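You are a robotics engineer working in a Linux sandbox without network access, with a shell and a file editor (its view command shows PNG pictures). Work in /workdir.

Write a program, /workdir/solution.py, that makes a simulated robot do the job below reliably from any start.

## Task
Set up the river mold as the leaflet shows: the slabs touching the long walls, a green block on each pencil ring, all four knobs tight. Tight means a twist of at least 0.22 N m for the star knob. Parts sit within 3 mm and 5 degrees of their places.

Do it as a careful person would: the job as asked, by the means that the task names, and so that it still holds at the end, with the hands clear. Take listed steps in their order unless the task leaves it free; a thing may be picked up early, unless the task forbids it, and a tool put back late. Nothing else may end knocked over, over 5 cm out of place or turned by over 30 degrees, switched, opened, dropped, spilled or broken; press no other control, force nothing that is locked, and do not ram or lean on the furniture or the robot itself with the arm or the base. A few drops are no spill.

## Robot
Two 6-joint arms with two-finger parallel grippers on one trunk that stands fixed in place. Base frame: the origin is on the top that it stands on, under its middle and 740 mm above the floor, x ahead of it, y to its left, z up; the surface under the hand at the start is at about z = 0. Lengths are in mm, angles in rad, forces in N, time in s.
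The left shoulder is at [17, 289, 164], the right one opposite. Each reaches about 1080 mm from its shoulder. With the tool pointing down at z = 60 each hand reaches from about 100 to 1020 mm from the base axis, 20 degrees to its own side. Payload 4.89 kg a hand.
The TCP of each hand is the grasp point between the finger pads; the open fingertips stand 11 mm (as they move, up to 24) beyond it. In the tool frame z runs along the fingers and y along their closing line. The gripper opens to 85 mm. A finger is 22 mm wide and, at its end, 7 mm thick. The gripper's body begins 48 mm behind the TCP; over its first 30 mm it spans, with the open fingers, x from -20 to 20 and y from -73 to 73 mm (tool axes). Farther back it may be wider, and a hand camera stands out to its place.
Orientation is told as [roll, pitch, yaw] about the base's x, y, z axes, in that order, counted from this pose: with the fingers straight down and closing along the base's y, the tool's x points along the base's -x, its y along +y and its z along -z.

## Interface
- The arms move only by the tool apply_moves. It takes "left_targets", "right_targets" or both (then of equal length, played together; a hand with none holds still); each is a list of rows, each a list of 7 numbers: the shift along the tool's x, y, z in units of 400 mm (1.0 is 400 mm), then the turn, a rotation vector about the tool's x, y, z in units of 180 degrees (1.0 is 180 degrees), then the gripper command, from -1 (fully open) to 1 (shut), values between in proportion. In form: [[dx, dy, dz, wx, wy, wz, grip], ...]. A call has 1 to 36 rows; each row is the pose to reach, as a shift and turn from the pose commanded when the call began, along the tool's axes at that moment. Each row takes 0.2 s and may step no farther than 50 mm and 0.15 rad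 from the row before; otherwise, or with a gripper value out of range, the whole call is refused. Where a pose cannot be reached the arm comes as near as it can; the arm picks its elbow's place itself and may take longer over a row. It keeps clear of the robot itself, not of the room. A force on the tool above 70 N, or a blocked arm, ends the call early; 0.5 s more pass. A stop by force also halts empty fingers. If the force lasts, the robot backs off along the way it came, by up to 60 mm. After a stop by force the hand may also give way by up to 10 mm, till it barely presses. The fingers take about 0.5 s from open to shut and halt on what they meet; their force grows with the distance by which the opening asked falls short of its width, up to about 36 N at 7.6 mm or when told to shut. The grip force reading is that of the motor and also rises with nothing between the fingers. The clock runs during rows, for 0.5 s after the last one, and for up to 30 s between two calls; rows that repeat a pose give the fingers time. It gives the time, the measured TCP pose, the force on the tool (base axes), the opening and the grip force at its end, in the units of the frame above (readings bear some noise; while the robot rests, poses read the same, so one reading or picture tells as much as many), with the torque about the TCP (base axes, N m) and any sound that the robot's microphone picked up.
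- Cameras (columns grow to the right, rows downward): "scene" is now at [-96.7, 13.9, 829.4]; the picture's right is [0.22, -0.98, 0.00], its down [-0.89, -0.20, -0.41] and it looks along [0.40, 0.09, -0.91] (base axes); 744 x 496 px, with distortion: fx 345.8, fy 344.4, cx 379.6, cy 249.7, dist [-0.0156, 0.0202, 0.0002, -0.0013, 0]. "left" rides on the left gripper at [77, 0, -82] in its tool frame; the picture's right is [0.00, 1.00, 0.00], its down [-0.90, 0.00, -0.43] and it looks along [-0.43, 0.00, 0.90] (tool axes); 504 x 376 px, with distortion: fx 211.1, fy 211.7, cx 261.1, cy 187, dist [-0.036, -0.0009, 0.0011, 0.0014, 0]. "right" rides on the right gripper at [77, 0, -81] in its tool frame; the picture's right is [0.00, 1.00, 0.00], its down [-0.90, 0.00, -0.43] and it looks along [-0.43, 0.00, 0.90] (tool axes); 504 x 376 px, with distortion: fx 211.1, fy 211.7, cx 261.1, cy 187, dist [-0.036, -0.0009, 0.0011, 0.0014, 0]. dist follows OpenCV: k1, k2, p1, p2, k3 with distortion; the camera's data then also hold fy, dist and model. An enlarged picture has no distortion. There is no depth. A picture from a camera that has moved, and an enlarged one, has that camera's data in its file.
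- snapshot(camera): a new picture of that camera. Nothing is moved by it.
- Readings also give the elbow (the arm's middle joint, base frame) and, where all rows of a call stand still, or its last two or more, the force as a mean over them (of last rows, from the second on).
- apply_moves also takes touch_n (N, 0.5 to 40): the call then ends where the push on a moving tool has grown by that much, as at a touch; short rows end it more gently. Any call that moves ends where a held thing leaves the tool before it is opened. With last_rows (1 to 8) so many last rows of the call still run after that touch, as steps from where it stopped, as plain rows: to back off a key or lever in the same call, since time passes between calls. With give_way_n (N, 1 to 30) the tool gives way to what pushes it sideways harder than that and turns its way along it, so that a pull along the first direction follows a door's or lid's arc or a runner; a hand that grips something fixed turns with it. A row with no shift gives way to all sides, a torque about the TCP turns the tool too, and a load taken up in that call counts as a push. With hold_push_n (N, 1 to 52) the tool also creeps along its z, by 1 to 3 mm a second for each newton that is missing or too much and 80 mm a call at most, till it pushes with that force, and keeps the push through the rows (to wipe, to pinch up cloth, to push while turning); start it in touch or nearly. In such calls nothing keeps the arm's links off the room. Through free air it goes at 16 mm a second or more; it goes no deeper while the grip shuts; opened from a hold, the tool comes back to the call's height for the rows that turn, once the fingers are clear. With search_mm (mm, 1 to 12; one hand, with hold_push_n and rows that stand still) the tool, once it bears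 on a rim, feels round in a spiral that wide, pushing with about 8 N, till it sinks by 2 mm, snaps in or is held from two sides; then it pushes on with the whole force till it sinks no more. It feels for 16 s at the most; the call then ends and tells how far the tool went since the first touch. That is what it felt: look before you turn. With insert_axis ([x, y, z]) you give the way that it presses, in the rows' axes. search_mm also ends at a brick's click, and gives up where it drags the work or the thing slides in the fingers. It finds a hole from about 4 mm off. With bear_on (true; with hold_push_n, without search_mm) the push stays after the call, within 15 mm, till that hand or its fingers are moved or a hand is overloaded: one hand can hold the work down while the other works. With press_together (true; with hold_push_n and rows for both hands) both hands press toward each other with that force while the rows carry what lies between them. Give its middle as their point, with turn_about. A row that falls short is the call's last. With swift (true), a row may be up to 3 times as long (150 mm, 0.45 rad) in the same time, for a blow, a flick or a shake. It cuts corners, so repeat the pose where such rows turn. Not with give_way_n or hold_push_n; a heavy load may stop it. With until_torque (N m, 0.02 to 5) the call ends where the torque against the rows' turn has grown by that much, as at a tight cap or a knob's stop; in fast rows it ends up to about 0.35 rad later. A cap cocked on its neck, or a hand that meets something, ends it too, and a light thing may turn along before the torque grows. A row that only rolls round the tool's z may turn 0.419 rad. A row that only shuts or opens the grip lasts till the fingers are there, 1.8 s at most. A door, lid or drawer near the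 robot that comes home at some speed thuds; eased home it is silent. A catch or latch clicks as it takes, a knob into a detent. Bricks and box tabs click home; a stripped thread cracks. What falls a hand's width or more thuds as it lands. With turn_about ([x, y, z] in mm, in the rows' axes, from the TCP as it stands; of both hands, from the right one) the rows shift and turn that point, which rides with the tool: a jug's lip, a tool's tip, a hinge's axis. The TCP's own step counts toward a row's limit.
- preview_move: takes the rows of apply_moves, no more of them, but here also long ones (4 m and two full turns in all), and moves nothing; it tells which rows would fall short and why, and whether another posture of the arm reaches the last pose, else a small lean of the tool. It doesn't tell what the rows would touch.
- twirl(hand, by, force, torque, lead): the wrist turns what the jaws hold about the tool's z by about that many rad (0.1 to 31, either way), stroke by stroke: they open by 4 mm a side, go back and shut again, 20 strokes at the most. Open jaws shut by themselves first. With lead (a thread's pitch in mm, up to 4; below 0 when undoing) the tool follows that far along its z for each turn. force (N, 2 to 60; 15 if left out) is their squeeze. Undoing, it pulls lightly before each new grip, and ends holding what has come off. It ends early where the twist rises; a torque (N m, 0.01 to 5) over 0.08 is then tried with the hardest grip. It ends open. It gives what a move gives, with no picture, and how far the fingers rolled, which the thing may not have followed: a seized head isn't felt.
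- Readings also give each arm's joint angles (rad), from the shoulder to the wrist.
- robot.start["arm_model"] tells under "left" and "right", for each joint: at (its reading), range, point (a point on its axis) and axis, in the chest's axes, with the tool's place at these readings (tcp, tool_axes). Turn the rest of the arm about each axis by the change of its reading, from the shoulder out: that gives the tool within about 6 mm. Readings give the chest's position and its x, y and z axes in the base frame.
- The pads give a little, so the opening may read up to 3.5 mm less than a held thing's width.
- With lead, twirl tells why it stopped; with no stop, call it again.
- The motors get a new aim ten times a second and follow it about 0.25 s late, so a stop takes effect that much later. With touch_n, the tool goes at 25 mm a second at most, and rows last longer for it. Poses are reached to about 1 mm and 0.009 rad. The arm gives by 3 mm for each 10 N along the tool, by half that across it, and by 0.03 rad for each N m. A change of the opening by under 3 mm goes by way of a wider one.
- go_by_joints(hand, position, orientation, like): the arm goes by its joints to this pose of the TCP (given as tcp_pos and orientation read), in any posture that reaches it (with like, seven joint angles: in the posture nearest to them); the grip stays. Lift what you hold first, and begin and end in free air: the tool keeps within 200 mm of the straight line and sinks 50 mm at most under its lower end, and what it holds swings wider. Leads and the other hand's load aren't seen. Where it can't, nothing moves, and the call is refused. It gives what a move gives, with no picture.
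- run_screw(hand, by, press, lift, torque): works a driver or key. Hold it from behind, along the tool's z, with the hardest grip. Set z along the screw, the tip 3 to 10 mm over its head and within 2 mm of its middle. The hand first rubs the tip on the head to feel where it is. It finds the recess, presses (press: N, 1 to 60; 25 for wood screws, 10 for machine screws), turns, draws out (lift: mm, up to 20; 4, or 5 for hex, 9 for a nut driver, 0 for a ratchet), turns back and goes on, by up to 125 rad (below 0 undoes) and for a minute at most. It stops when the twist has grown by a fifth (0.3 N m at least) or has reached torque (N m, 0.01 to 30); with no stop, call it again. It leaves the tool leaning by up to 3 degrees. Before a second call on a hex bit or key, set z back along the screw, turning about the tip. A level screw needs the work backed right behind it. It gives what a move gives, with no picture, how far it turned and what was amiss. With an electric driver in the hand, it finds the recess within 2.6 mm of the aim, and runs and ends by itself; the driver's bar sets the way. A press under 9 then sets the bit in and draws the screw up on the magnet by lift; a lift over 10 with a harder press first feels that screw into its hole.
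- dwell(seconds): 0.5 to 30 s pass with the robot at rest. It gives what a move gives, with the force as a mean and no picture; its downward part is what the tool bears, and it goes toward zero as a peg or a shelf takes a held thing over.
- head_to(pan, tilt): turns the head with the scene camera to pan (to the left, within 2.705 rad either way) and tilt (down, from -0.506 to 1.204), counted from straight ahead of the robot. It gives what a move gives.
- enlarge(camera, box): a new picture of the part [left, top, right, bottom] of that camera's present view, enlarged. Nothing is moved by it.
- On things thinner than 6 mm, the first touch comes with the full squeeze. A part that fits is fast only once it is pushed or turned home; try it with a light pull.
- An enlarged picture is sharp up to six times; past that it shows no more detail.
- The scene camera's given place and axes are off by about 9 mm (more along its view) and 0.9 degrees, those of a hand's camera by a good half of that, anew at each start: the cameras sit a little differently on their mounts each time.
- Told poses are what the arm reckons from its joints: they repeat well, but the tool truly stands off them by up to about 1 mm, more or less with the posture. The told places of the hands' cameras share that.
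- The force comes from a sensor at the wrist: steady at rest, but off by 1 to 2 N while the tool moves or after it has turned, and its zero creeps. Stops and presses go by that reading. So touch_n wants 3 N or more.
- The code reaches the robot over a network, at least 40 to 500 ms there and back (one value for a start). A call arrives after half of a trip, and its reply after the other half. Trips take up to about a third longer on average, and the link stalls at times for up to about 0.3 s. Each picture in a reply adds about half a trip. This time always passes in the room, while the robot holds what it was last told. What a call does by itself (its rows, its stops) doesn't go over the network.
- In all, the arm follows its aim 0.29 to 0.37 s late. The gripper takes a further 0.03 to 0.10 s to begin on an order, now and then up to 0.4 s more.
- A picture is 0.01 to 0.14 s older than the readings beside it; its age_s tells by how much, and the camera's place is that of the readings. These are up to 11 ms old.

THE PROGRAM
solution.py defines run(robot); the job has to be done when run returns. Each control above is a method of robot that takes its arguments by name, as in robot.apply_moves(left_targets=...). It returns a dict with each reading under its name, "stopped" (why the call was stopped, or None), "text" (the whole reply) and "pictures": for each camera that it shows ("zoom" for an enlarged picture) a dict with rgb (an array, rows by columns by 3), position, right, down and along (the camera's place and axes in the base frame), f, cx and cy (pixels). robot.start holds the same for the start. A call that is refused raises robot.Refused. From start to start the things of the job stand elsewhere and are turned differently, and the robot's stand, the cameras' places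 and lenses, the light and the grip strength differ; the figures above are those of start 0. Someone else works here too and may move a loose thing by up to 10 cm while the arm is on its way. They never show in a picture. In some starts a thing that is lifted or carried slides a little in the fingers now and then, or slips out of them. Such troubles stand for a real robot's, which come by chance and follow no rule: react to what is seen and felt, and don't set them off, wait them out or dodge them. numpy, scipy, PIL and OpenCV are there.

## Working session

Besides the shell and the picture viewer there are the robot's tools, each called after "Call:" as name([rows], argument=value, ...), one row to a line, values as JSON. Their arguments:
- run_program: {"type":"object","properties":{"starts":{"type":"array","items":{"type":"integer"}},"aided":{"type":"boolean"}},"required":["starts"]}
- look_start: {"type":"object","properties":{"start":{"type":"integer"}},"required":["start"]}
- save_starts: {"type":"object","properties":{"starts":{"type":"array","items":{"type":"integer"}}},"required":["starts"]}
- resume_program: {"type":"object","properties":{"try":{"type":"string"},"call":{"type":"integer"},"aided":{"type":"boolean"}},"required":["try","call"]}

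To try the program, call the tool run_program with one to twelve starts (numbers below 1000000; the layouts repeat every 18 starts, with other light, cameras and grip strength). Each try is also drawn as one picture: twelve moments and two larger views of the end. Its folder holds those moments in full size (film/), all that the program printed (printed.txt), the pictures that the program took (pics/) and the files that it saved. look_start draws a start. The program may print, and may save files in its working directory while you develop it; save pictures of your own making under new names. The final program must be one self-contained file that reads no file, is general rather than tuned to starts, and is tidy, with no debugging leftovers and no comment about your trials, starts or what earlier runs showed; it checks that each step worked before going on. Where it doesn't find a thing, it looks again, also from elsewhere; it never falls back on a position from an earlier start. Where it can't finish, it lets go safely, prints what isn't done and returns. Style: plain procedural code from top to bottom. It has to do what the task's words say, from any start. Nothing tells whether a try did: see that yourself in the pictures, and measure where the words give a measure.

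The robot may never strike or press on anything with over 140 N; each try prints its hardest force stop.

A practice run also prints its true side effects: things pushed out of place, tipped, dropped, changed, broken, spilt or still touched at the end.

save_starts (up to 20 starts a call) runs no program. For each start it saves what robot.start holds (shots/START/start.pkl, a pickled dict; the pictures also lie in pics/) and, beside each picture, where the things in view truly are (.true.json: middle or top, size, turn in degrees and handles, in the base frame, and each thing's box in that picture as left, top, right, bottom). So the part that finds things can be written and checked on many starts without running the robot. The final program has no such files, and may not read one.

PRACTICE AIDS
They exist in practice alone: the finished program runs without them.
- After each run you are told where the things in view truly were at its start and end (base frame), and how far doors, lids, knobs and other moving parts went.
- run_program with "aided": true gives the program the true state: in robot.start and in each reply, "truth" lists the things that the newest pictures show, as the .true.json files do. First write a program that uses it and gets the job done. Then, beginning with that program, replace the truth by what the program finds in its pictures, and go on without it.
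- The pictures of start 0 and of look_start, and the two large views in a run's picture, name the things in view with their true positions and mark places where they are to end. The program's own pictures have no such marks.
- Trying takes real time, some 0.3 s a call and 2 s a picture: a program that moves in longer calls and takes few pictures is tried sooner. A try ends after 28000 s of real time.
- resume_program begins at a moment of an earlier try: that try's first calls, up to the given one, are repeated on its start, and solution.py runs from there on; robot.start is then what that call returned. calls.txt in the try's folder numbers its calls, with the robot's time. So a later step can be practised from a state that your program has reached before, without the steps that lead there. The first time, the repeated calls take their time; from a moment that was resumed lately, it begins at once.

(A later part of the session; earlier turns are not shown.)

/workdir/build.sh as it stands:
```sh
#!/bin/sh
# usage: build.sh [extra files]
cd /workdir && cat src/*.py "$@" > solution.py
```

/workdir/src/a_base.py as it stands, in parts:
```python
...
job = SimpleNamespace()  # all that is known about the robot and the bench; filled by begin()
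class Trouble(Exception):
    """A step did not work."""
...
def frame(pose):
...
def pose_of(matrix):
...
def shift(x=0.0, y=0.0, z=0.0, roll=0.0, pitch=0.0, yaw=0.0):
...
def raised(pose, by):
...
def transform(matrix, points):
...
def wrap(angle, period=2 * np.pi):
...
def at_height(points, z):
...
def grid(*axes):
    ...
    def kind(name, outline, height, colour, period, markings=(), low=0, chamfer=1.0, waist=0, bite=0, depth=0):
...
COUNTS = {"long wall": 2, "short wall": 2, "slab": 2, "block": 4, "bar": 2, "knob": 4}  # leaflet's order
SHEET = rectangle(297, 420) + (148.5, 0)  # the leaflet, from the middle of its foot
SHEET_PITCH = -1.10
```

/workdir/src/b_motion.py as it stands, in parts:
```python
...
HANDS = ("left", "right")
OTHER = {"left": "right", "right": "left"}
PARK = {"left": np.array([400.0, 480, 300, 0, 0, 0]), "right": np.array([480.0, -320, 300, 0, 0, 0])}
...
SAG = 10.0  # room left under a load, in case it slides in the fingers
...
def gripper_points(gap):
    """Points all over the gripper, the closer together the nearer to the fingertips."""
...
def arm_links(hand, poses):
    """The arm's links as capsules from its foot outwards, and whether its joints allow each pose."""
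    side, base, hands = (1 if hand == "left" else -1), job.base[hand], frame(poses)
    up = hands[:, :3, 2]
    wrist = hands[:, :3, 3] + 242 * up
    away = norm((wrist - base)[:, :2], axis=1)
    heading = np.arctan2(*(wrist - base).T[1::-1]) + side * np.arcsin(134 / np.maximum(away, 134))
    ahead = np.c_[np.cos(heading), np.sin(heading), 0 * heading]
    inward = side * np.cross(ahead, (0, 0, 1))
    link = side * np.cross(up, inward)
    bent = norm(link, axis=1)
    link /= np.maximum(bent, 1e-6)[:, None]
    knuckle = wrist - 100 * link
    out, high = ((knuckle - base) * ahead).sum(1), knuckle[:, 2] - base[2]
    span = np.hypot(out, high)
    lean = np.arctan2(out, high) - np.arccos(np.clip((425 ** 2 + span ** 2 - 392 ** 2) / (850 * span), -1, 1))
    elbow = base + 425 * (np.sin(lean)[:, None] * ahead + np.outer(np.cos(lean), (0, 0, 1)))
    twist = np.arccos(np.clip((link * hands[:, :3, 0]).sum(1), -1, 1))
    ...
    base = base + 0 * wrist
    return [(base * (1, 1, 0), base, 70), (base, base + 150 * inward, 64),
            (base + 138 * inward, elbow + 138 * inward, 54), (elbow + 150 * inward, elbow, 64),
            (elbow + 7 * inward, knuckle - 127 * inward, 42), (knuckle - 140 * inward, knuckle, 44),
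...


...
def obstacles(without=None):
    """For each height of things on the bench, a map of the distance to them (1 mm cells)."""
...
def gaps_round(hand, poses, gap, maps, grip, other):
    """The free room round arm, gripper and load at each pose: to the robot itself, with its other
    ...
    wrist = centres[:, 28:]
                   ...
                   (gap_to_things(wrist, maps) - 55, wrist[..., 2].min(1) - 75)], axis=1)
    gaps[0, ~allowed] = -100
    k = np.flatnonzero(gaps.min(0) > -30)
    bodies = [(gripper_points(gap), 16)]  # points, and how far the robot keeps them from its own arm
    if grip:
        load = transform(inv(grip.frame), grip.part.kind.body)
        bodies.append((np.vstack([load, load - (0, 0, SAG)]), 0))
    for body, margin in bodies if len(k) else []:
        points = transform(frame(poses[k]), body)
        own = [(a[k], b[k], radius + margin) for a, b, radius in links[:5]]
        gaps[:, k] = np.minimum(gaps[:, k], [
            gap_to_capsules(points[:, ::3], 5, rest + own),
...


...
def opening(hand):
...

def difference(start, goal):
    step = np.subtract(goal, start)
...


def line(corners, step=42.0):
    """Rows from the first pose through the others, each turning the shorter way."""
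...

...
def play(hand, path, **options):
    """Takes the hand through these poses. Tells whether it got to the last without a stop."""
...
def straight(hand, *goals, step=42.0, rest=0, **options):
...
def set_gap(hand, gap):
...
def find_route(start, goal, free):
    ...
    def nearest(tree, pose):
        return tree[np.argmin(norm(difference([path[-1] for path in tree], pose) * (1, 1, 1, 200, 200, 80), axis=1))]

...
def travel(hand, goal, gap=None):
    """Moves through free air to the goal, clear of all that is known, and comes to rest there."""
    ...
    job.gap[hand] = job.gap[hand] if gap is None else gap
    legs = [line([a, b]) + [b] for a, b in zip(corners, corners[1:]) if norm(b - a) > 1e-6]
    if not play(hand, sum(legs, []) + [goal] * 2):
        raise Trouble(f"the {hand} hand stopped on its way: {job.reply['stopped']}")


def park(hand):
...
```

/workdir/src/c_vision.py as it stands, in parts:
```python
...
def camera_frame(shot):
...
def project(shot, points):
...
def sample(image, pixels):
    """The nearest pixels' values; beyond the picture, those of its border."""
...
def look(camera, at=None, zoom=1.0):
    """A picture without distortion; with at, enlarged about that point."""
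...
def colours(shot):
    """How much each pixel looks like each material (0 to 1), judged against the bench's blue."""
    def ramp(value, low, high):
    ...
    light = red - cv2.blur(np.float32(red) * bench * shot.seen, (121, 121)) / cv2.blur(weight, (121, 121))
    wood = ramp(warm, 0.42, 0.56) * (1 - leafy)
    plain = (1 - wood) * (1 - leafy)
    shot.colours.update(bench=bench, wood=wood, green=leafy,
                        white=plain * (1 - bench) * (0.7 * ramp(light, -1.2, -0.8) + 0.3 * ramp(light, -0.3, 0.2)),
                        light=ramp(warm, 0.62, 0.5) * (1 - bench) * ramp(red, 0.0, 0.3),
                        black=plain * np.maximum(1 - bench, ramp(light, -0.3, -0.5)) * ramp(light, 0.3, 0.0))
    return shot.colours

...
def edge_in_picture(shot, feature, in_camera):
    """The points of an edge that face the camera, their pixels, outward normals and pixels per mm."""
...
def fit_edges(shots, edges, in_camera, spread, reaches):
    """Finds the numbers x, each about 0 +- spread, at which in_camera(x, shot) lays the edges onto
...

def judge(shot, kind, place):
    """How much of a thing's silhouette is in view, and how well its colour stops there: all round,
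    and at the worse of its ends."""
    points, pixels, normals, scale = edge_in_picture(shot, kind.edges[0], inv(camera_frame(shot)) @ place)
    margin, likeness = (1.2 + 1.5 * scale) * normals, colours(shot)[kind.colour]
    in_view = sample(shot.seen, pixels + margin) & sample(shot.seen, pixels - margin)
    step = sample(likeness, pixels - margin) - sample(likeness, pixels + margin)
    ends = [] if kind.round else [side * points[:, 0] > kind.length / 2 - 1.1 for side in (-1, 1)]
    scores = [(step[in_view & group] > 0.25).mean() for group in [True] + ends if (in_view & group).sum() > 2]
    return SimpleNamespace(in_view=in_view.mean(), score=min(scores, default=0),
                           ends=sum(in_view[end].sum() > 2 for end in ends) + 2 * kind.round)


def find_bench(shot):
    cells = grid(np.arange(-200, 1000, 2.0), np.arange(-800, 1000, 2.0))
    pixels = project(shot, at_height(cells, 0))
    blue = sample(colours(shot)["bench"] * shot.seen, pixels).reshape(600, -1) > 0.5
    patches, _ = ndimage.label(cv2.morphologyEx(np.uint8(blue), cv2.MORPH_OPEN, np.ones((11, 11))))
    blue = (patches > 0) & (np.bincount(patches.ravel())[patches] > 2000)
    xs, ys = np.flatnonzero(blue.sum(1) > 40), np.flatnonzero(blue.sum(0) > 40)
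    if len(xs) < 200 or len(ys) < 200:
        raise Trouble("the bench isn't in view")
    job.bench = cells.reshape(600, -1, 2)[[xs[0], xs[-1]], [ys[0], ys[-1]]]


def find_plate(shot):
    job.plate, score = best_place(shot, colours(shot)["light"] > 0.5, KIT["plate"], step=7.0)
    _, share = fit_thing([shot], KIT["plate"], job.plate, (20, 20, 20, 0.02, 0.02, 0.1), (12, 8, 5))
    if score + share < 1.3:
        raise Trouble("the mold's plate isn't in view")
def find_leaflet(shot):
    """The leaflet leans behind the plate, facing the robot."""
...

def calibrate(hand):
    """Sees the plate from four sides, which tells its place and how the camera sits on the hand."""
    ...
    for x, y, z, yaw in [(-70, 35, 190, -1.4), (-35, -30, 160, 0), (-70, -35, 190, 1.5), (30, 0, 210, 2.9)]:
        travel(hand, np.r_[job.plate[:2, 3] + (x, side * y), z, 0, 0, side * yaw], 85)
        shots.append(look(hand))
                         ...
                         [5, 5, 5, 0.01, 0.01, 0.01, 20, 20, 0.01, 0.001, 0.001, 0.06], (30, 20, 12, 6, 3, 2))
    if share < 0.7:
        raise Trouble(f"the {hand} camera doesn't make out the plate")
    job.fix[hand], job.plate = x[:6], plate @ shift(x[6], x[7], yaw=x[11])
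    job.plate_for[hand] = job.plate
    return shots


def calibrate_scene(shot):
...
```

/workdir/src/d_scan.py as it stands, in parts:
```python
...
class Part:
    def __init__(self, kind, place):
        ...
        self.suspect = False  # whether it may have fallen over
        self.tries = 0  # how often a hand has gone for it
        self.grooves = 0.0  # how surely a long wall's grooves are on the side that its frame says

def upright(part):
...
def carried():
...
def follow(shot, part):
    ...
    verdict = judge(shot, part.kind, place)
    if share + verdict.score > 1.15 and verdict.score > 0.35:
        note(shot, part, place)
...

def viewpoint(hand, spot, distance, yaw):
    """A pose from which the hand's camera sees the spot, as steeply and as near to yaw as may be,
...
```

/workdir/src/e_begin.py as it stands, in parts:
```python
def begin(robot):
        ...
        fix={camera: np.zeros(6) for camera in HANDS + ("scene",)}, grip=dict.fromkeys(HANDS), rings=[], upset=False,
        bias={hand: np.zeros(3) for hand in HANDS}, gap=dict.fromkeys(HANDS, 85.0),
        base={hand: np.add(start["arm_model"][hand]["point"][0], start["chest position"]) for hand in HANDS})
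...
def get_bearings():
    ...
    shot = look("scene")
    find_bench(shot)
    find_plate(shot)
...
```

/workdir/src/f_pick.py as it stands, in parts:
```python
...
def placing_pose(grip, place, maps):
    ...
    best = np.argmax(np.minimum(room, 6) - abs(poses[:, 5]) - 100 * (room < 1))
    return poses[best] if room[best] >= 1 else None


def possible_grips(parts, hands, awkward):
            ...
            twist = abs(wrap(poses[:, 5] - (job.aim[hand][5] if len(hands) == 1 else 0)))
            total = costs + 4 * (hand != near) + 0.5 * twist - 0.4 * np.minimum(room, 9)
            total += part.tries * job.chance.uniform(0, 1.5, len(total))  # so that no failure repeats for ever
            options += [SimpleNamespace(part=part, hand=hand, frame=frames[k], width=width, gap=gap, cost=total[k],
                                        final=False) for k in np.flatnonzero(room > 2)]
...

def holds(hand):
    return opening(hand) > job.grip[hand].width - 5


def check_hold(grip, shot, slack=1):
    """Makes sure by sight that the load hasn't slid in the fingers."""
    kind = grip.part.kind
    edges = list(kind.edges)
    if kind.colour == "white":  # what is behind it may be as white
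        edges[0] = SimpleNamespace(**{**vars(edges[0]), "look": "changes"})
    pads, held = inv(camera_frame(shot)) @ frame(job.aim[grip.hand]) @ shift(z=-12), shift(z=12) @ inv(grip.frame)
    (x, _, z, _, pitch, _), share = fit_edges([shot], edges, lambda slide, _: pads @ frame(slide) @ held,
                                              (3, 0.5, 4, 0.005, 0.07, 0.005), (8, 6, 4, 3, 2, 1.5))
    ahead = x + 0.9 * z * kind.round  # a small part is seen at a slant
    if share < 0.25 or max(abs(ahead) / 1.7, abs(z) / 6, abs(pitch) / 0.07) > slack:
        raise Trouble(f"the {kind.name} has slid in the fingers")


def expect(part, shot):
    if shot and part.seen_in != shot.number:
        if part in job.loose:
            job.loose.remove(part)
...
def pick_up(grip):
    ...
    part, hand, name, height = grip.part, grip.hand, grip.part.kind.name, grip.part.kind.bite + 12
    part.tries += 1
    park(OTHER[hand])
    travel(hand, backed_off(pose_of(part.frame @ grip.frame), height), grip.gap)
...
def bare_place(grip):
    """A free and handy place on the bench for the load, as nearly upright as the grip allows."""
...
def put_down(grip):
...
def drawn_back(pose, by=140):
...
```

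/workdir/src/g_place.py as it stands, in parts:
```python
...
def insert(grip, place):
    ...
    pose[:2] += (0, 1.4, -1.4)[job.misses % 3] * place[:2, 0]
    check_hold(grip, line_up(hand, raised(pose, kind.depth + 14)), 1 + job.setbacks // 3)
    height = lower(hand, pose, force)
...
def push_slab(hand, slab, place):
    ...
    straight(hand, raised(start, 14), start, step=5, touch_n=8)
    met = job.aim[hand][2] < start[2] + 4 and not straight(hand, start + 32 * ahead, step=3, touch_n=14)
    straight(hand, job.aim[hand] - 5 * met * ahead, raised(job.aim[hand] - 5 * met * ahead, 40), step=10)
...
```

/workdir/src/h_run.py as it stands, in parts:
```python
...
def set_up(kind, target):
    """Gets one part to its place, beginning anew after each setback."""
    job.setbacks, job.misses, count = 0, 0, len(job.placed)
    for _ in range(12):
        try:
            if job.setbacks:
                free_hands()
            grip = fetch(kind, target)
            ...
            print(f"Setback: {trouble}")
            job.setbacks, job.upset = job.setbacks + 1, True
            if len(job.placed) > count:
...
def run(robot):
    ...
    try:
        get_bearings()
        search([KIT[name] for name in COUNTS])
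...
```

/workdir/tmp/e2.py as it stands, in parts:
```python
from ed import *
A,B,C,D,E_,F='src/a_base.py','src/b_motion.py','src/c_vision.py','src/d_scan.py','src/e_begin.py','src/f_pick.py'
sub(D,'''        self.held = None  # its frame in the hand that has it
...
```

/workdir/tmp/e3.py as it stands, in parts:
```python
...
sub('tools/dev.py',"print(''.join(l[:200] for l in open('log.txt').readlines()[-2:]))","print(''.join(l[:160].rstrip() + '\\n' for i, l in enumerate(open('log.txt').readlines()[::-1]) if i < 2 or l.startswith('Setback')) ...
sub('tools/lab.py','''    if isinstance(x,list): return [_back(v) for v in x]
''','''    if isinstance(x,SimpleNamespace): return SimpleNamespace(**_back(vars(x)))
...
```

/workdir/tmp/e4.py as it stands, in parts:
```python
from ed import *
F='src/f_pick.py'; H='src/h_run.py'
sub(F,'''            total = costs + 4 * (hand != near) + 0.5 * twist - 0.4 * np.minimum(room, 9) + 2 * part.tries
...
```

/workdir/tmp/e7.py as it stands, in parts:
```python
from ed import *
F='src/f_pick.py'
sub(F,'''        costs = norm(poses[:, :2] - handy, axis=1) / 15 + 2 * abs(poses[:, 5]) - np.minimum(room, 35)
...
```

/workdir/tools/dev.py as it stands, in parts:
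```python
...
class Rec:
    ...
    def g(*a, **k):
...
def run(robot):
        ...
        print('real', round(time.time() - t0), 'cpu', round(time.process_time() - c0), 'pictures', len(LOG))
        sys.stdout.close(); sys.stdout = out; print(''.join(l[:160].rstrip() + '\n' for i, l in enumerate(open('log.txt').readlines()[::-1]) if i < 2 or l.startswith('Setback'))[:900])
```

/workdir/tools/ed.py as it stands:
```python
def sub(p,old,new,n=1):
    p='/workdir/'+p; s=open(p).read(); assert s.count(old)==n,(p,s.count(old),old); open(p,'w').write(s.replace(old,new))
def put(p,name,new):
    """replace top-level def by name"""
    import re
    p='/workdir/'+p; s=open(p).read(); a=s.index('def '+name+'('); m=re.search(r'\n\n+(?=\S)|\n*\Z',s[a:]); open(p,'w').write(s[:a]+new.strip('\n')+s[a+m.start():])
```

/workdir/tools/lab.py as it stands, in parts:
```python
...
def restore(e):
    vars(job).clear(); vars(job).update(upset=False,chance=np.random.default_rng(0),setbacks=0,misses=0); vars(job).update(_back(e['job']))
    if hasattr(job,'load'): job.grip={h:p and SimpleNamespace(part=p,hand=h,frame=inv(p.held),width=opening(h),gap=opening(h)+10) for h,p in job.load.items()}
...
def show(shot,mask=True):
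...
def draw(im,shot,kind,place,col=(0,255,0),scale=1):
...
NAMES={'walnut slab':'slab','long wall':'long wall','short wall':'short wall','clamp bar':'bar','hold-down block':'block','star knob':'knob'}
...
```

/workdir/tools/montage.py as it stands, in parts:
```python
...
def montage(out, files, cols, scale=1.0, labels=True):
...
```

```bash
cd /workdir; ./py - <<'E'
from ed import *
B='src/b_motion.py'; C='src/c_vision.py'; D='src/d_scan.py'; E='src/e_begin.py'; F='src/f_pick.py'; G='src/g_place.py'; H='src/h_run.py'
sub(B,'''    bodies = [(gripper_points(gap), 16)]  # points, and how far the robot keeps them from its own arm
    if grip:
        load = transform(inv(grip.frame), grip.part.kind.body)
        bodies.append((np.vstack([load, load - (0, 0, SAG)]), 0))
    for body, margin in bodies if len(k) else []:
        points = transform(frame(poses[k]), body)
        own = [(a[k], b[k], radius + margin) for a, b, radius in links[:5]]
''','''    body = gripper_points(gap)
    if grip:
        load = transform(inv(grip.frame), grip.part.kind.body)
        body = np.vstack([body, load, load - (0, 0, SAG)])
    if len(k):
        points = transform(frame(poses[k]), body)
        own = [(a[k], b[k], radius + 17) for a, b, radius in links[:5]]
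''')
sub(B,"(elbow + 150 * inward, elbow, 64)","(elbow + 170 * inward, elbow, 64)")
sub(B,'''    legs = [line([a, b]) + [b] for a, b in zip(corners, corners[1:]) if norm(b - a) > 1e-6]
    if not play(hand, sum(legs, []) + [goal] * 2):
        raise Trouble(f"the {hand} hand stopped on its way: {job.reply['stopped']}")
''','''    path = sum((line([a, b]) + [b] for a, b in zip(corners, corners[1:]) if norm(b - a) > 1e-6), []) + [goal] * 2
    if play(hand, path):
        return
    reason = job.reply["stopped"]
    if reason and (not grip or holds(hand)):
        job.bumps[hand].append(job.aim[hand])
        straight(hand, ([corners[0]] * 3 + path)[np.argmin(unlike(path, job.aim[hand]))], step=15)
    raise Trouble(f"the {hand} hand stopped on its way: {reason}")
''')
sub(B,'''def line(corners''','''def unlike(poses, pose):
    return norm(difference(poses, pose) * (1, 1, 1, 200, 200, 80), axis=1)


def line(corners''')
sub(B,"tree[np.argmin(norm(difference([path[-1] for path in tree], pose) * (1, 1, 1, 200, 200, 80), axis=1))]","tree[np.argmin(unlike([path[-1] for path in tree], pose))]")
sub(B,'''    gaps[0, ~allowed] = -100
''','''    gaps[0, ~allowed] = -100
    for bump in job.bumps[hand]:
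        gaps[1] = np.minimum(gaps[1], unlike(poses, bump) - 60)
''')
sub(B,'''def difference(''','''def holds(hand):
    return opening(hand) > job.grip[hand].width - 5


def difference(''')
sub(F,'''def holds(hand):
    return opening(hand) > job.grip[hand].width - 5


''','')
sub(C,'''    wood = ramp(warm, 0.42, 0.56) * (1 - leafy)
    plain = (1 - wood) * (1 - leafy)
    shot.colours.update(bench=bench, wood=wood, green=leafy,
                        white=plain * (1 - bench) * (0.7 * ramp(light, -1.2, -0.8) + 0.3 * ramp(light, -0.3, 0.2)),
                        light=ramp(warm, 0.62, 0.5) * (1 - bench) * ramp(red, 0.0, 0.3),
                        black=plain * np.maximum(1 - bench, ramp(light, -0.3, -0.5)) * ramp(light, 0.3, 0.0))
''','''    pale = (1 - bench) * (0.7 * ramp(light, -1.2, -0.8) + 0.3 * ramp(light, -0.3, 0.2))
    dark = np.maximum(1 - bench, ramp(light, -0.3, -0.5)) * ramp(light, 0.3, 0.0)
    shot.colours.update(bench=bench, green=leafy, wood=ramp(warm, 0.44, 0.58) * (1 - leafy),
                        white=ramp(warm, 0.58, 0.44) * (1 - leafy) * pale,
                        black=ramp(warm, 0.70, 0.56) * (1 - leafy) * dark,
                        light=ramp(warm, 0.62, 0.5) * (1 - bench) * ramp(red, 0.0, 0.3))
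''')
put(C,'judge','''
def judge(shot, kind, place):
    """How much of a thing's silhouette is in view, and how well its colour stops there: all round
    and at both ends (score), or all round and at one end (lenient)."""
    points, pixels, normals, scale = edge_in_picture(shot, kind.edges[0], inv(camera_frame(shot)) @ place)
    margin, likeness = (1.2 + 1.5 * scale) * normals, colours(shot)[kind.colour]
    in_view = sample(shot.seen, pixels + margin) & sample(shot.seen, pixels - margin)
    stops = sample(likeness, pixels - margin) - sample(likeness, pixels + margin) > 0.25
    ends = [in_view & (kind.round | (side * points[:, 0] > kind.length / 2 - 1.1)) for side in (-1, 1)]
    ends = [stops[end].mean() for end in ends if end.sum() > 2]
    all_round = stops[in_view].sum() / max(in_view.sum(), 3)
    return SimpleNamespace(in_view=in_view.mean(), ends=len(ends), score=min([all_round] + ends),
                           lenient=min(all_round, max(ends + [0.5] * (2 - len(ends)))))
''')
put(C,'find_bench','''
def find_bench(shot):
    """Finds the blue top from its width and length as far as it is mostly blue."""
    cells = grid(np.arange(-200, 1000, 2.0), np.arange(-800, 1000, 2.0))
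    pixels = project(shot, at_height(cells, 0))
    seen = sample(shot.seen, pixels).reshape(600, -1)
    blue = seen & (sample(colours(shot)["bench"], pixels).reshape(600, -1) > 0.5)
    blue = cv2.morphologyEx(np.uint8(blue), cv2.MORPH_OPEN, np.ones((11, 11)))
    xs = np.flatnonzero(blue.sum(1) > 90)
    ys = np.flatnonzero(blue[xs].sum(0) > 30 + 0.3 * seen[xs].sum(0))
    xs = np.flatnonzero(blue[:, ys].sum(1) > 30 + 0.2 * seen[:, ys].sum(1))
    corners = cells.reshape(600, -1, 2)[xs[[0, -1]], ys[[0, -1]]] if len(xs) else np.zeros((2, 2))
    if abs(corners[1] - corners[0] - BENCH).max() > 40:
        raise Trouble("the bench isn't in full view")
    job.bench = corners
''')
sub('src/a_base.py',"SHEET = rect","BENCH = (795, 1195)\nSHEET = rect")
sub(D,"if share + verdict.score > 1.15 and verdict.score > 0.35:","if share + verdict.lenient > 1.15 and verdict.lenient > 0.35:")
sub(D,"        self.tries = 0  # how often a hand has gone for it\n","")
sub(D,'''np.inf)
    return poses''','''np.inf)
    costs += whim(len(costs))
    return poses''')
sub(D,'''def viewpoint(''','''def whim(count):
    """Random costs that grow with each attempt, so that one that failed isn't just repeated."""
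    return job.attempt * job.chance.uniform(0, 1, count)


def viewpoint(''')
sub(F,'''- 0.4 * np.minimum(room, 9)
            total += part.tries * job.chance.uniform(0, 1.5, len(total))  # so that no failure repeats for ever
''','''- 0.4 * np.minimum(room, 9) + whim(len(costs))
''')
sub(F,"    part.tries += 1\n","")
sub(F,"if shot and part.seen_in != shot.number:","if shot and (part.doubted or part not in job.loose):")
sub(G,"1 + job.setbacks // 3","1 + job.attempt // 3")
sub(G,"start + 32 * ahead","start + 42 * ahead")
sub(H,'''    job.setbacks, job.misses, count = 0, 0, len(job.placed)
    for _ in range(12):
        try:
            if job.setbacks:
''','''    job.misses, count = 0, len(job.placed)
    for job.attempt in range(12):
        try:
            if job.attempt:
''')
sub(H,"job.setbacks, job.upset = job.setbacks + 1, True","job.upset = True")
sub(E,"gap=dict.fromkeys(HANDS, 85.0),","gap=dict.fromkeys(HANDS, 85.0), attempt=0,\n        bumps={hand: [] for hand in HANDS},")
put(E,'get_bearings','''
def overview():
    """Finds the bench, the plate and the leaflet with the head camera, turning the head if need be."""
    for pan, tilt in [(0.2, 1.12), (0, 1.2), (0.45, 1.0), (-0.2, 1.0)]:
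        shot = look("scene")
        try:
            find_bench(shot)
            find_plate(shot)
            find_leaflet(shot)
            return shot
        except Trouble as trouble:
            print(f"Setback: {trouble}")
        job.reply = job.robot.head_to(pan=pan, tilt=tilt)
        job.blue.clear()
    raise Trouble("the bench with the mold's plate can't be found")


def get_bearings():
    for hand in HANDS:
        straight(hand, raised(job.aim[hand], max(0, 320 - job.aim[hand][2])))
        straight(hand, raised(PARK[hand], 20), rest=2)
    shot = overview()
    for hand in ("right", "left"):
        if not any(calibrate(hand, height) for height in (0, 35, 70)):
            raise Trouble(f"the {hand} camera doesn't make out the plate")
    calibrate_scene(shot)
    find_bench(shot)
    find_leaflet(shot)
''')
sub(C,"def calibrate(hand):","def calibrate(hand, height):")
sub(C,"+ (x, side * y), z, 0, 0","+ (x, side * y), z + height, 0, 0")
sub(C,'''    if share < 0.7:
        raise Trouble(f"the {hand} camera doesn't make out the plate")
    job.fix[hand], job.plate = x[:6], plate @ shift(x[6], x[7], yaw=x[11])
    job.plate_for[hand] = job.plate
    return shots
''','''    if share > 0.7:
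        job.fix[hand], job.plate = x[:6], plate @ shift(x[6], x[7], yaw=x[11])
        job.plate_for[hand] = job.plate
    return share > 0.7
''')
sub('tools/lab.py',"setbacks=0,misses=0","attempt=0,misses=0,bumps={h:[] for h in HANDS}")
E
./build.sh; cat > tmp/f5.py <<'E'
from lab import *
for r in sorted(glob.glob('runs/01[0-6]_*')):
    L=load(r[5:])
    if len(L)<13 or L[0]['shot'].camera!='scene': continue
    restore(L[12]); fix=job.fix; s=restore(L[0]); out=[]
    for f in (job.fix,fix):
        job.fix=f
        try: find_bench(s); out.append(job.bench.ravel()); out.append(np.ptp(job.bench,axis=0))
        except Trouble as e: out.append(e)
    print(r[5:],*out)
E
./py tmp/f5.py
```

```text
010_start1 [ -52. -506.  746.  680.] [ 798. 1186.] [ -48. -506.  738.  686.] [ 786. 1192.]
010_start15 [ -48. -530.  768.  696.] [ 816. 1226.] [ -48. -506.  736.  686.] [ 784. 1192.]
010_start2 [ -68. -500.  718.  692.] [ 786. 1192.] [ -48. -506.  738.  686.] [ 786. 1192.]
010_start4 [ -40. -508.  764.  706.] [ 804. 1214.] [ -46. -506.  736.  686.] [ 782. 1192.]
012_start0 [ -46. -530.  762.  670.] [ 808. 1200.] [ -48. -510.  738.  680.] [ 786. 1190.]
012_start1 [ -52. -506.  746.  680.] [ 798. 1186.] [ -48. -504.  740.  688.] [ 788. 1192.]
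012_start15 [ -48. -530.  768.  696.] [ 816. 1226.] [ -48. -508.  738.  686.] [ 786. 1194.]
012_start7 [ -48. -516.  760.  656.] [ 808. 1172.] [ -48. -510.  738.  680.] [ 786. 1190.]
013_start12 [ -42. -490.  724.  678.] [ 766. 1168.] [ -46. -504.  736.  682.] [ 782. 1186.]
013_start15 [ -48. -530.  768.  696.] [ 816. 1226.] [ -48. -508.  738.  686.] [ 786. 1194.]
013_start16 [ -46. -496.  750.  694.] [ 796. 1190.] [ -46. -506.  738.  684.] [ 784. 1190.]
013_start3 [ -54. -502.  734.  688.] [ 788. 1190.] [ -48. -510.  742.  682.] [ 790. 1192.]
013_start8 [ -50. -524.  752.  680.] [ 802. 1204.] [ -46. -504.  738.  688.] [ 784. 1192.]
013_start9 [ -50. -494.  724.  680.] [ 774. 1174.] [ -46. -504.  738.  684.] [ 784. 1188.]
015_start19 [ -50. -524.  746.  680.] [ 796. 1204.] [ -48. -506.  738.  688.] [ 786. 1194.]
015_start20 [ -42. -510.  752.  688.] [ 794. 1198.] [ -48. -510.  740.  682.] [ 788. 1192.]
015_start23 [ -30. -486.  748.  698.] [ 778. 1184.] [ -48. -510.  738.  682.] [ 786. 1192.]
015_start25 [ -54. -520.  730.  654.] [ 784. 1174.] [ -46. -510.  744.  682.] [ 790. 1192.]
015_start28 [ -52. -526.  730.  650.] [ 782. 1176.] [ -46. -508.  742.  686.] [ 788. 1194.]
015_start31 [ -64. -514.  722.  668.] [ 786. 1182.] [ -48. -506.  742.  688.] [ 790. 1194.]
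016_start10 [ -40. -502.  754.  698.] [ 794. 1200.] [ -46. -506.  740.  686.] [ 786. 1192.]
016_start11 [ -58. -498.  740.  708.] [ 798. 1206.] [ -48. -508.  740.  684.] [ 788. 1192.]
016_start13 [ -46. -498.  750.  698.] [ 796. 1196.] [ -50. -508.  736.  684.] [ 786. 1192.]
016_start27 [ -64. -480.  718.  710.] [ 782. 1190.] [ -48. -506.  742.  688.] [ 790. 1194.]
016_start30 [ -42. -506.  764.  710.] [ 806. 1216.] [ -48. -508.  740.  684.] [ 788. 1192.]
016_start38 [ -52. -512.  744.  676.] [ 796. 1188.] [ -48. -510.  742.  682.] [ 790. 1192.]
016_start5 [ -30. -486.  762.  710.] [ 792. 1196.] [ -46. -508.  740.  682.] [ 786. 1190.]
016_start6 [ -48. -498.  742.  700.] [ 790. 1198.] [ -48. -506.  738.  688.] [ 786. 1194.]
```

```bash
cd /workdir && ./py - <<'E'
from ed import *
B='src/b_motion.py'; C='src/c_vision.py'; D='src/d_scan.py'; E='src/e_begin.py'; F='src/f_pick.py'; G='src/g_place.py'; H='src/h_run.py'
sub('src/a_base.py',"(795, 1195)","(788, 1192)")
sub(C,"def find_bench(shot):","def find_bench(shot, slack):")
sub(C,"BENCH).max() > 40","BENCH).max() > slack")
sub(E,"def overview():","def overview(slack):")
sub(E,"            find_bench(shot)\n            find_plate(shot)\n","            find_bench(shot, slack)\n            if not job.plate_for:\n                find_plate(shot)\n")
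sub(E,"shot = overview()","shot = overview(70)")
sub(E,"    find_bench(shot)\n    find_leaflet(shot)\n",'    park("left")\n    overview(25)\n')
put(F,'check_hold','''
def check_hold(grip, shot, slack=1):
    """Makes sure by sight that the load hasn't slid far in the fingers."""
    kind, fits = grip.part.kind, []
    edges = list(kind.edges)
    if kind.colour == "white":  # what is behind it may be as white
        edges[0] = SimpleNamespace(**{**vars(edges[0]), "look": "changes"})
    pads, held = inv(camera_frame(shot)) @ frame(job.aim[grip.hand]) @ shift(z=-12), shift(z=12) @ inv(grip.frame)
    for guess in np.vstack([np.zeros(6), grid([0], [0], [-6], [0], [-0.3, -0.15, 0, 0.15, 0.3], [0])]):
        more, share = fit_edges([shot], edges, lambda more, _: pads @ frame(guess + more) @ held,
                                (3, 0.5, 4, 0.005, 0.07, 0.005), (8, 6, 4, 3, 2, 1.5))
        fits.append((share - 0.15 * guess.any(), guess + more))
    share, (x, _, z, _, pitch, _) = max(fits, key=lambda fit: fit[0])
    ahead = x + 0.9 * z * kind.round  # a small part is seen at a slant
    if share > 0.35 and max(abs(ahead) / 3, abs(z) / 8, abs(pitch) / 0.1) > slack:
        raise Trouble(f"the {kind.name} has slid in the fingers")
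''')
E
./build.sh; cat > tmp/f6.py <<'E'
from lab import *
import inspect
src=inspect.getsource(check_hold); exec(src[:src.index('    if share >')]+'    return x,z,np.degrees(pitch),ahead,share\n')
n=0
for r in sorted(glob.glob('runs/'+sys.argv[1]+'_*')):
    L=load(r[5:])
    for k,e in enumerate(L):
        if 'line_up' not in e['by'] or 'tighten' in e['by'] or k+1<len(L) and L[k+1]['by']==e['by']: continue
        s=restore(e); g=job.grip[s.camera]
        if not g: continue
        F=frame(job.aim[s.camera])@inv(g.frame)@g.part.kind.middle
        c=[t for t in e['truth'] if NAMES.get(t['name'])==g.part.kind.name]
        t=min(c,key=lambda t:norm(t['centre']-F[:3,3])); d=frame(job.aim[s.camera])[:3,:3].T@(t['centre']-F[:3,3])
        v=np.array(check_hold(g,s)); n+=1
        if abs(v[3])>1.8 or abs(v[1])>4 or abs(v[2])>3 or v[4]<.35 or abs(d[0])>2 or t['tilt']>2 or abs(d[2])>3: print(r[5:],k,g.part.kind.name,v,'true',d.round(1),t['tilt'])
print(n)
E
time ./py tmp/f6.py '01[236]'
```

```text
016_start27 30 long wall [ 1.48 -4.01 -3.97  1.48  0.53] true [ 0.2  0.5 -0.1] 0
016_start30 33 short wall [ 0.18 -5.42  0.16  0.18  0.74] true [1.2 0.1 0.6] 0
016_start30 40 short wall [ 0.16 -5.71  0.23  0.16  0.73] true [ 0.6 -0.5 -0. ] 0
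016_start30 62 slab [1.27 2.18 0.34 1.27 0.4 ] true [ 1.   2.  -4.6] 11
016_start30 100 bar [2.25 0.19 0.31 2.25 0.92] true [ 0.6 -0.3  0.5] 0
016_start30 107 bar [2.17 0.23 0.31 2.17 0.93] true [ 0.4 -0.8  0.4] 0
016_start30 114 bar [ 2.09 -0.05  0.35  2.09  0.92] true [ 0.4 -0.1  0.2] 0
016_start38 36 short wall [-0.36 -6.96  0.6  -0.36  0.67] true [ 0.  -0.7  0.2] 1
016_start38 41 short wall [-0.42 -6.44  0.32 -0.42  0.7 ] true [ 0.7 -0.8 -0.1] 0
016_start5 40 short wall [ 0.19 -4.43 -2.11  0.19  0.91] true [ 0.4 -0.9  0. ] 0
016_start5 45 slab [-0.55  0.68 -5.09 -0.55  0.99] true [-0.3  0.1 -1.4] 5
016_start6 40 short wall [ 0.69 -6.74 16.17  0.69  0.19] true [0.2 0.9 0.2] 1
016_start6 82 block [ 1.23  1.13 -0.59  2.24  1.  ] true [-0.   0.7  1.5] 2
115
real	0m9.400s
user	0m8.748s
sys	0m0.608s
```

```bash
cd /workdir && ./py - <<'E'
from lab import *
ims=[]
for r,k in [('016_start30',62),('016_start30',33),('016_start6',40),('016_start27',30)]:
    s=restore(load(r)[k]); im=show(s,False)
    for p in carried(): draw(im,s,p.kind,p.frame)
    ims.append(im)
montage('tmp/m1.png',ims,2,1)
E
```

```text
(no output)
```

View /workdir/tmp/m1.png

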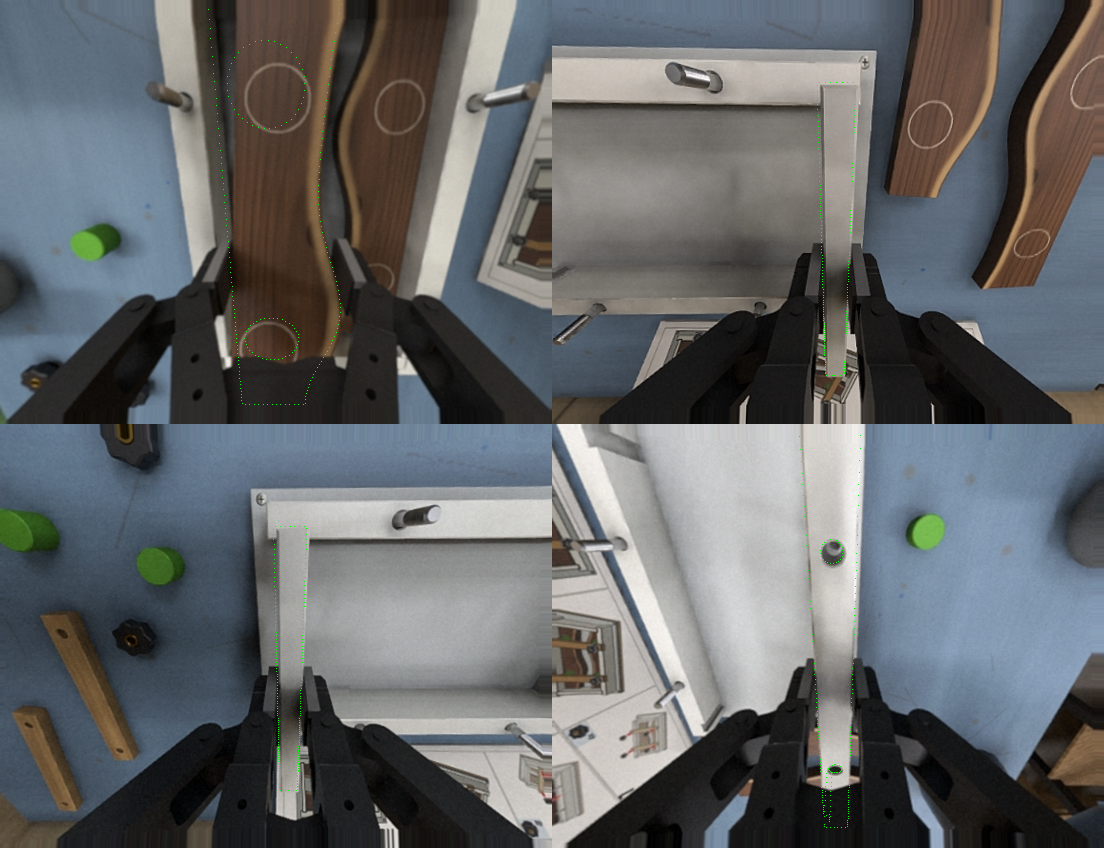

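```bash
cd /workdir && ./py - <<'E'
from ed import *
F='src/f_pick.py'
put(F,'check_hold','''
def check_hold(grip, shot, slack):
    """Makes sure by sight that the load hasn't slid far in the fingers."""
    kind = grip.part.kind
    edges, least = list(kind.edges), 0.2 if kind.colour == "black" else 0.5
    if kind.colour == "white":  # what is behind it may be as white
        edges[0], least = SimpleNamespace(**{**vars(edges[0]), "look": "changes"}), 0
    pads, held = inv(camera_frame(shot)) @ frame(job.aim[grip.hand]) @ shift(z=-12), shift(z=12) @ inv(grip.frame)
    (x, _, z, _, pitch, _), share = fit_edges([shot], edges, lambda slide, _: pads @ frame(slide) @ held,
                                              (3, 0.5, 4, 0.005, 0.07, 0.005), (8, 6, 4, 3, 2, 1.5))
    ahead = x + 0.9 * z * kind.round  # a small part is seen at a slant
    if share < least / slack or max(abs(ahead) / 3, abs(z) / 8, abs(pitch) / 0.1) > slack:
        raise Trouble(f"the {kind.name} has slid in the fingers")
''')
E
cat > tools/x2.py <<'E'
# recovery test: tips the first part of each kind over on purpose
TIPPED = set(); _install = install
def install(grip, target):
    name, h = grip.part.kind.name, grip.hand
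    if name in TIPPED or name in ('slab', 'bar'): 
        if grip.part.kind.round: put_down(grip); return
        return _install(grip, target)
    TIPPED.add(name); print('TIP', name)
    pose = pose_of(bare_place(grip) @ grip.frame)
    if grip.part.kind.round:
        pose[2] = 45; pose[3:5] = 1.2, 0
        travel(h, np.r_[pose[:2], 120, 0, 0, pose[5]])
        for yaw, z in product(np.arange(-1.5, 4.7, .3), (45, 60, 80)):
            pose[5] = wrap(yaw); pose[2] = z
            if gaps_round(h, pose[None], 60, obstacles(), grip, PARK[OTHER[h]]).min() > 8: break
        travel(h, pose)
    else:
        for roll, up in product((.95, -.95), (20, 35, 50)):
            p = raised(pose_of(frame(pose) @ shift(z=-26) @ shift(roll=roll) @ shift(z=26)), up)
            if gaps_round(h, p[None], 60, obstacles(), grip, PARK[OTHER[h]]).min() > 5: break
        travel(h, p)
    set_gap(h, grip.width + 30); straight(h, drawn_back(job.aim[h], 70)); job.grip[h] = None
    raise Trouble('tipped on purpose')
_steps = steps
def steps():
    all = list(_steps())
    yield from all[:4]
    yield 'block', shift(70, 53, 38)
    yield 'knob', shift(70, 85, 83)
_choose = choose_grip
def choose_grip(parts, target, hands=HANDS):
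    return _choose([p for p in parts if not upright(p)] or parts, target, hands) if target is not None else _choose(parts, target, hands)
E
sed -i "s/if i < 2 or l.startswith('Setback'))\[:900\]/if i < 2 or l.startswith('Setback'))[:400]/" tools/dev.py; ./build.sh tools/x2.py tools/dev.py && python -c "import solution"
```

```text
(no output)
```

Call:
run_program(starts=[19,23,28,31], aided=true)

```text
start 19: the program ran to its end; ended at 613 s after 307 calls; force stops 0; side effects: none; picture: runs/018_start19/film.png
truly, at the start (base frame, mm): walnut slab middle [392.0, 317.0, 10.0], turned 180.0 degrees; long wall middle [378.0, 582.0, 22.0], turned -171.0 degrees; short wall middle [366.0, -126.0, 22.0], turned -73.0 degrees; clamp bar middle [431.0, -441.0, 7.0], turned -86.0 degrees; walnut slab middle [336.0, 419.0, 10.0], turned -4.0 degrees; long wall middle [517.0, 507.0, 22.0], turned 173.0 degrees; short wall middle [202.0, -66.0, 22.0], turned -33.0 degrees; clamp bar middle [508.0, -351.0, 7.0], turned -111.0 degrees; hold-down block middle [279.0, -225.0, 12.0], turned -48.0 degrees; hold-down block middle [489.0, -176.0, 12.0], turned -33.0 degrees; hold-down block middle [222.0, 178.0, 12.0], turned -109.0 degrees; hold-down block middle [424.0, -194.0, 12.0], turned -179.0 degrees; star knob middle [84.0, -122.0, 10.0], turned -38.0 degrees; star knob middle [178.0, -272.0, 10.0], turned -122.0 degrees; star knob middle [289.0, -359.0, 10.0], turned -89.0 degrees; star knob middle [564.0, -182.0, 10.0], turned 22.0 degrees
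truly, at the end (base frame, mm): walnut slab middle [392.0, 317.0, 10.0], turned 180.0 degrees; long wall middle [283.0, 91.0, 40.0], turned 90.0 degrees; short wall middle [368.0, 226.0, 40.0], turned 90.0 degrees; clamp bar middle [431.0, -441.0, 7.0], turned -86.0 degrees; walnut slab middle [336.0, 419.0, 10.0], turned -4.0 degrees; long wall middle [453.0, 90.0, 40.0], turned -90.0 degrees; short wall middle [368.0, -45.0, 40.0], turned -90.0 degrees; clamp bar middle [508.0, -351.0, 7.0], turned -111.0 degrees; hold-down block middle [481.0, -231.0, 12.0], turned -135.0 degrees; hold-down block middle [463.0, -141.0, 12.0], turned -168.0 degrees; hold-down block middle [222.0, 178.0, 12.0], turned -109.0 degrees; hold-down block middle [424.0, -194.0, 12.0], turned -179.0 degrees; star knob middle [84.0, -122.0, 10.0], turned -38.0 degrees; star knob middle [178.0, -272.0, 10.0], turned -122.0 degrees; star knob middle [517.0, 401.0, 10.0], turned -151.0 degrees; star knob middle [564.0, -182.0, 10.0], turned 22.0 degrees
<string>:1: UserWarning: Gimbal lock detected. Setting third angle to zero since it is not possible to uniquely determine all angles.
real 971 cpu 63 pictures 116
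Not in place: slab, slab, block, block, block, bar, bar, knob, knob, knob
Setback: tipped on purpose
Setback: tipped on purpose
Setback: tipped on purpose
Setback: tipped on purpose

start 23: the program ran to its end; ended at 630 s after 318 calls; force stops 0; side effects: none; picture: runs/018_start23/film.png
truly, at the start (base frame, mm): walnut slab middle [283.0, 315.0, 10.0], turned 0.0 degrees; long wall middle [526.0, 485.0, 22.0], turned 4.0 degrees; short wall middle [402.0, -111.0, 22.0], turned -82.0 degrees; clamp bar middle [574.0, -256.0, 7.0], turned -86.0 degrees; walnut slab middle [354.0, 409.0, 10.0], turned 1.0 degrees; long wall middle [412.0, 574.0, 22.0], turned -170.0 degrees; short wall middle [410.0, -161.0, 22.0], turned -85.0 degrees; clamp bar middle [453.0, -327.0, 7.0], turned -90.0 degrees; hold-down block middle [498.0, 81.0, 12.0], turned -128.0 degrees; hold-down block middle [356.0, -209.0, 12.0], turned 170.0 degrees; hold-down block middle [415.0, -247.0, 12.0], turned 84.0 degrees; hold-down block middle [198.0, 104.0, 12.0], turned -125.0 degrees; star knob middle [231.0, -246.0, 10.0], turned 133.0 degrees; star knob middle [334.0, -438.0, 10.0], turned -64.0 degrees; star knob middle [420.0, -417.0, 10.0], turned -131.0 degrees; star knob middle [221.0, -314.0, 10.0], turned -134.0 degrees
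truly, at the end (base frame, mm): walnut slab middle [283.0, 315.0, 10.0], turned 0.0 degrees; long wall middle [453.0, 90.0, 40.0], turned -90.0 degrees; short wall middle [369.0, -46.0, 40.0], turned -90.0 degrees; clamp bar middle [574.0, -256.0, 7.0], turned -86.0 degrees; walnut slab middle [354.0, 409.0, 10.0], turned 1.0 degrees; long wall middle [283.0, 90.0, 40.0], turned 90.0 degrees; short wall middle [368.0, 226.0, 40.0], turned -90.0 degrees; clamp bar middle [453.0, -327.0, 7.0], turned -90.0 degrees; hold-down block middle [498.0, 81.0, 12.0], turned -128.0 degrees; hold-down block middle [463.0, -198.0, 12.0], turned 100.0 degrees; hold-down block middle [371.0, -217.0, 12.0], turned 27.0 degrees; hold-down block middle [198.0, 104.0, 12.0], turned -125.0 degrees; star knob middle [408.0, -144.0, 10.0], turned 142.0 degrees; star knob middle [334.0, -438.0, 10.0], turned -64.0 degrees; star knob middle [420.0, -417.0, 10.0], turned -131.0 degrees; star knob middle [221.0, -314.0, 10.0], turned -134.0 degrees
real 1058 cpu 78 pictures 130
Not in place: slab, slab, block, block, block, bar, bar, knob, knob, knob
Setback: tipped on purpose
Setback: the block isn't where it was
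Setback: the fingers shut to 23.8 mm, which isn't the block's width
Setback: the fingers shut to 23.8 mm, which isn't the block's width
Setback: the fingers shut to 23.8 mm, which isn't the block's width
Setback: tipped on purpose

start 28: the program ran to its end; ended at 678 s after 325 calls; force stops 0; side effects: none; picture: runs/018_start28/film.png
truly, at the start (base frame, mm): walnut slab middle [358.0, 306.0, 10.0], turned 0.0 degrees; long wall middle [483.0, 477.0, 22.0], turned 2.0 degrees; short wall middle [161.0, 77.0, 22.0], turned 13.0 degrees; clamp bar middle [454.0, -275.0, 7.0], turned 91.0 degrees; walnut slab middle [350.0, 395.0, 10.0], turned -5.0 degrees; short wall middle [520.0, -172.0, 22.0], turned -113.0 degrees; clamp bar middle [538.0, -386.0, 7.0], turned -125.0 degrees; hold-down block middle [536.0, -92.0, 12.0], turned 109.0 degrees; hold-down block middle [309.0, -381.0, 12.0], turned 94.0 degrees; hold-down block middle [244.0, -319.0, 12.0], turned -85.0 degrees; star knob middle [47.0, -220.0, 10.0], turned 41.0 degrees; star knob middle [185.0, -87.0, 10.0], turned -74.0 degrees; star knob middle [390.0, -140.0, 10.0], turned -178.0 degrees; star knob middle [266.0, -202.0, 10.0], turned -152.0 degrees; leaflet middle [633.0, 164.0, 133.0], turned -95.0 degrees
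truly, at the end (base frame, mm): walnut slab middle [358.0, 306.0, 10.0], turned 0.0 degrees; long wall middle [284.0, 90.0, 40.0], turned 90.0 degrees; short wall middle [161.0, 77.0, 22.0], turned 13.0 degrees; clamp bar middle [447.0, -280.0, 7.0], turned 88.0 degrees; walnut slab middle [350.0, 395.0, 10.0], turned -5.0 degrees; long wall middle [453.0, 91.0, 40.0], turned -90.0 degrees; short wall middle [484.0, 469.0, 22.0], turned -91.0 degrees; clamp bar middle [538.0, -386.0, 7.0], turned -125.0 degrees; hold-down block middle [536.0, -92.0, 12.0], turned 109.0 degrees; hold-down block middle [309.0, -381.0, 12.0], turned 94.0 degrees; hold-down block middle [244.0, -319.0, 12.0], turned -85.0 degrees; star knob middle [47.0, -220.0, 10.0], turned 41.0 degrees; star knob middle [185.0, -87.0, 10.0], turned -74.0 degrees; star knob middle [390.0, -140.0, 10.0], turned -178.0 degrees; star knob middle [293.0, -176.0, 10.0], turned -167.0 degrees; address label middle [306.0, 832.0, 75.0], turned -90.0 degrees
truly, parts that move: brown mailer right inner wall turns from 90 (shut) to 0 (open) degrees: 0 at the start, 0 to 0 on the way, 0 at the end
real 1182 cpu 81 pictures 126
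Not in place: short wall, short wall, slab, slab, block, block, block, block, bar, bar, knob, knob, knob, knob
Setback: something is in the way of the short wall
Setback: something is in the way of the short wall
Setback: something is in the way of the short wall
Setback: something is in the way of the short wall
Setback: something is in the way of the short wall
Setb

start 31: the program ran to its end; ended at 592 s after 272 calls; force stops 0; side effects: none; picture: runs/018_start31/film.png
truly, at the start (base frame, mm): walnut slab middle [345.0, 314.0, 10.0], turned 4.0 degrees; long wall middle [342.0, 480.0, 22.0], turned 2.0 degrees; short wall middle [473.0, -424.0, 22.0], turned -103.0 degrees; clamp bar middle [384.0, -273.0, 7.0], turned 76.0 degrees; walnut slab middle [422.0, 411.0, 10.0], turned 2.0 degrees; long wall middle [323.0, 601.0, 22.0], turned -6.0 degrees; short wall middle [427.0, -114.0, 22.0], turned 114.0 degrees; clamp bar middle [367.0, -355.0, 7.0], turned 94.0 degrees; hold-down block middle [142.0, -66.0, 12.0], turned -42.0 degrees; hold-down block middle [145.0, 2.0, 12.0], turned 51.0 degrees; hold-down block middle [474.0, -192.0, 12.0], turned 144.0 degrees; hold-down block middle [273.0, -183.0, 12.0], turned -77.0 degrees; star knob middle [96.0, -264.0, 10.0], turned -29.0 degrees; star knob middle [238.0, -111.0, 10.0], turned -66.0 degrees; star knob middle [176.0, -176.0, 10.0], turned 42.0 degrees; star knob middle [320.0, -430.0, 10.0], turned 7.0 degrees
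truly, at the end (base frame, mm): walnut slab middle [345.0, 314.0, 10.0], turned 4.0 degrees; long wall middle [453.0, 90.0, 40.0], turned -90.0 degrees; short wall middle [368.0, -46.0, 40.0], turned -90.0 degrees; clamp bar middle [384.0, -273.0, 7.0], turned 76.0 degrees; walnut slab middle [422.0, 411.0, 10.0], turned 2.0 degrees; long wall middle [283.0, 90.0, 40.0], turned 90.0 degrees; short wall middle [369.0, 226.0, 40.0], turned 90.0 degrees; clamp bar middle [367.0, -355.0, 7.0], turned 94.0 degrees; hold-down block middle [142.0, -66.0, 12.0], turned -42.0 degrees; hold-down block middle [145.0, 2.0, 12.0], turned 51.0 degrees; hold-down block middle [474.0, -192.0, 12.0], turned 144.0 degrees; hold-down block middle [372.0, -194.0, 12.0], turned 3.0 degrees; star knob middle [96.0, -264.0, 10.0], turned -29.0 degrees; star knob middle [238.0, -111.0, 10.0], turned -66.0 degrees; star knob middle [427.0, -139.0, 10.0], turned 84.0 degrees; star knob middle [320.0, -430.0, 10.0], turned 7.0 degrees
real 955 cpu 60 pictures 97
Not in place: slab, slab, block, block, block, bar, bar, knob, knob, knob
Setback: the right hand stopped on its way: None
Setback: tipped on purpose
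Setback: tipped on purpose
Setback: tipped on purpose
```

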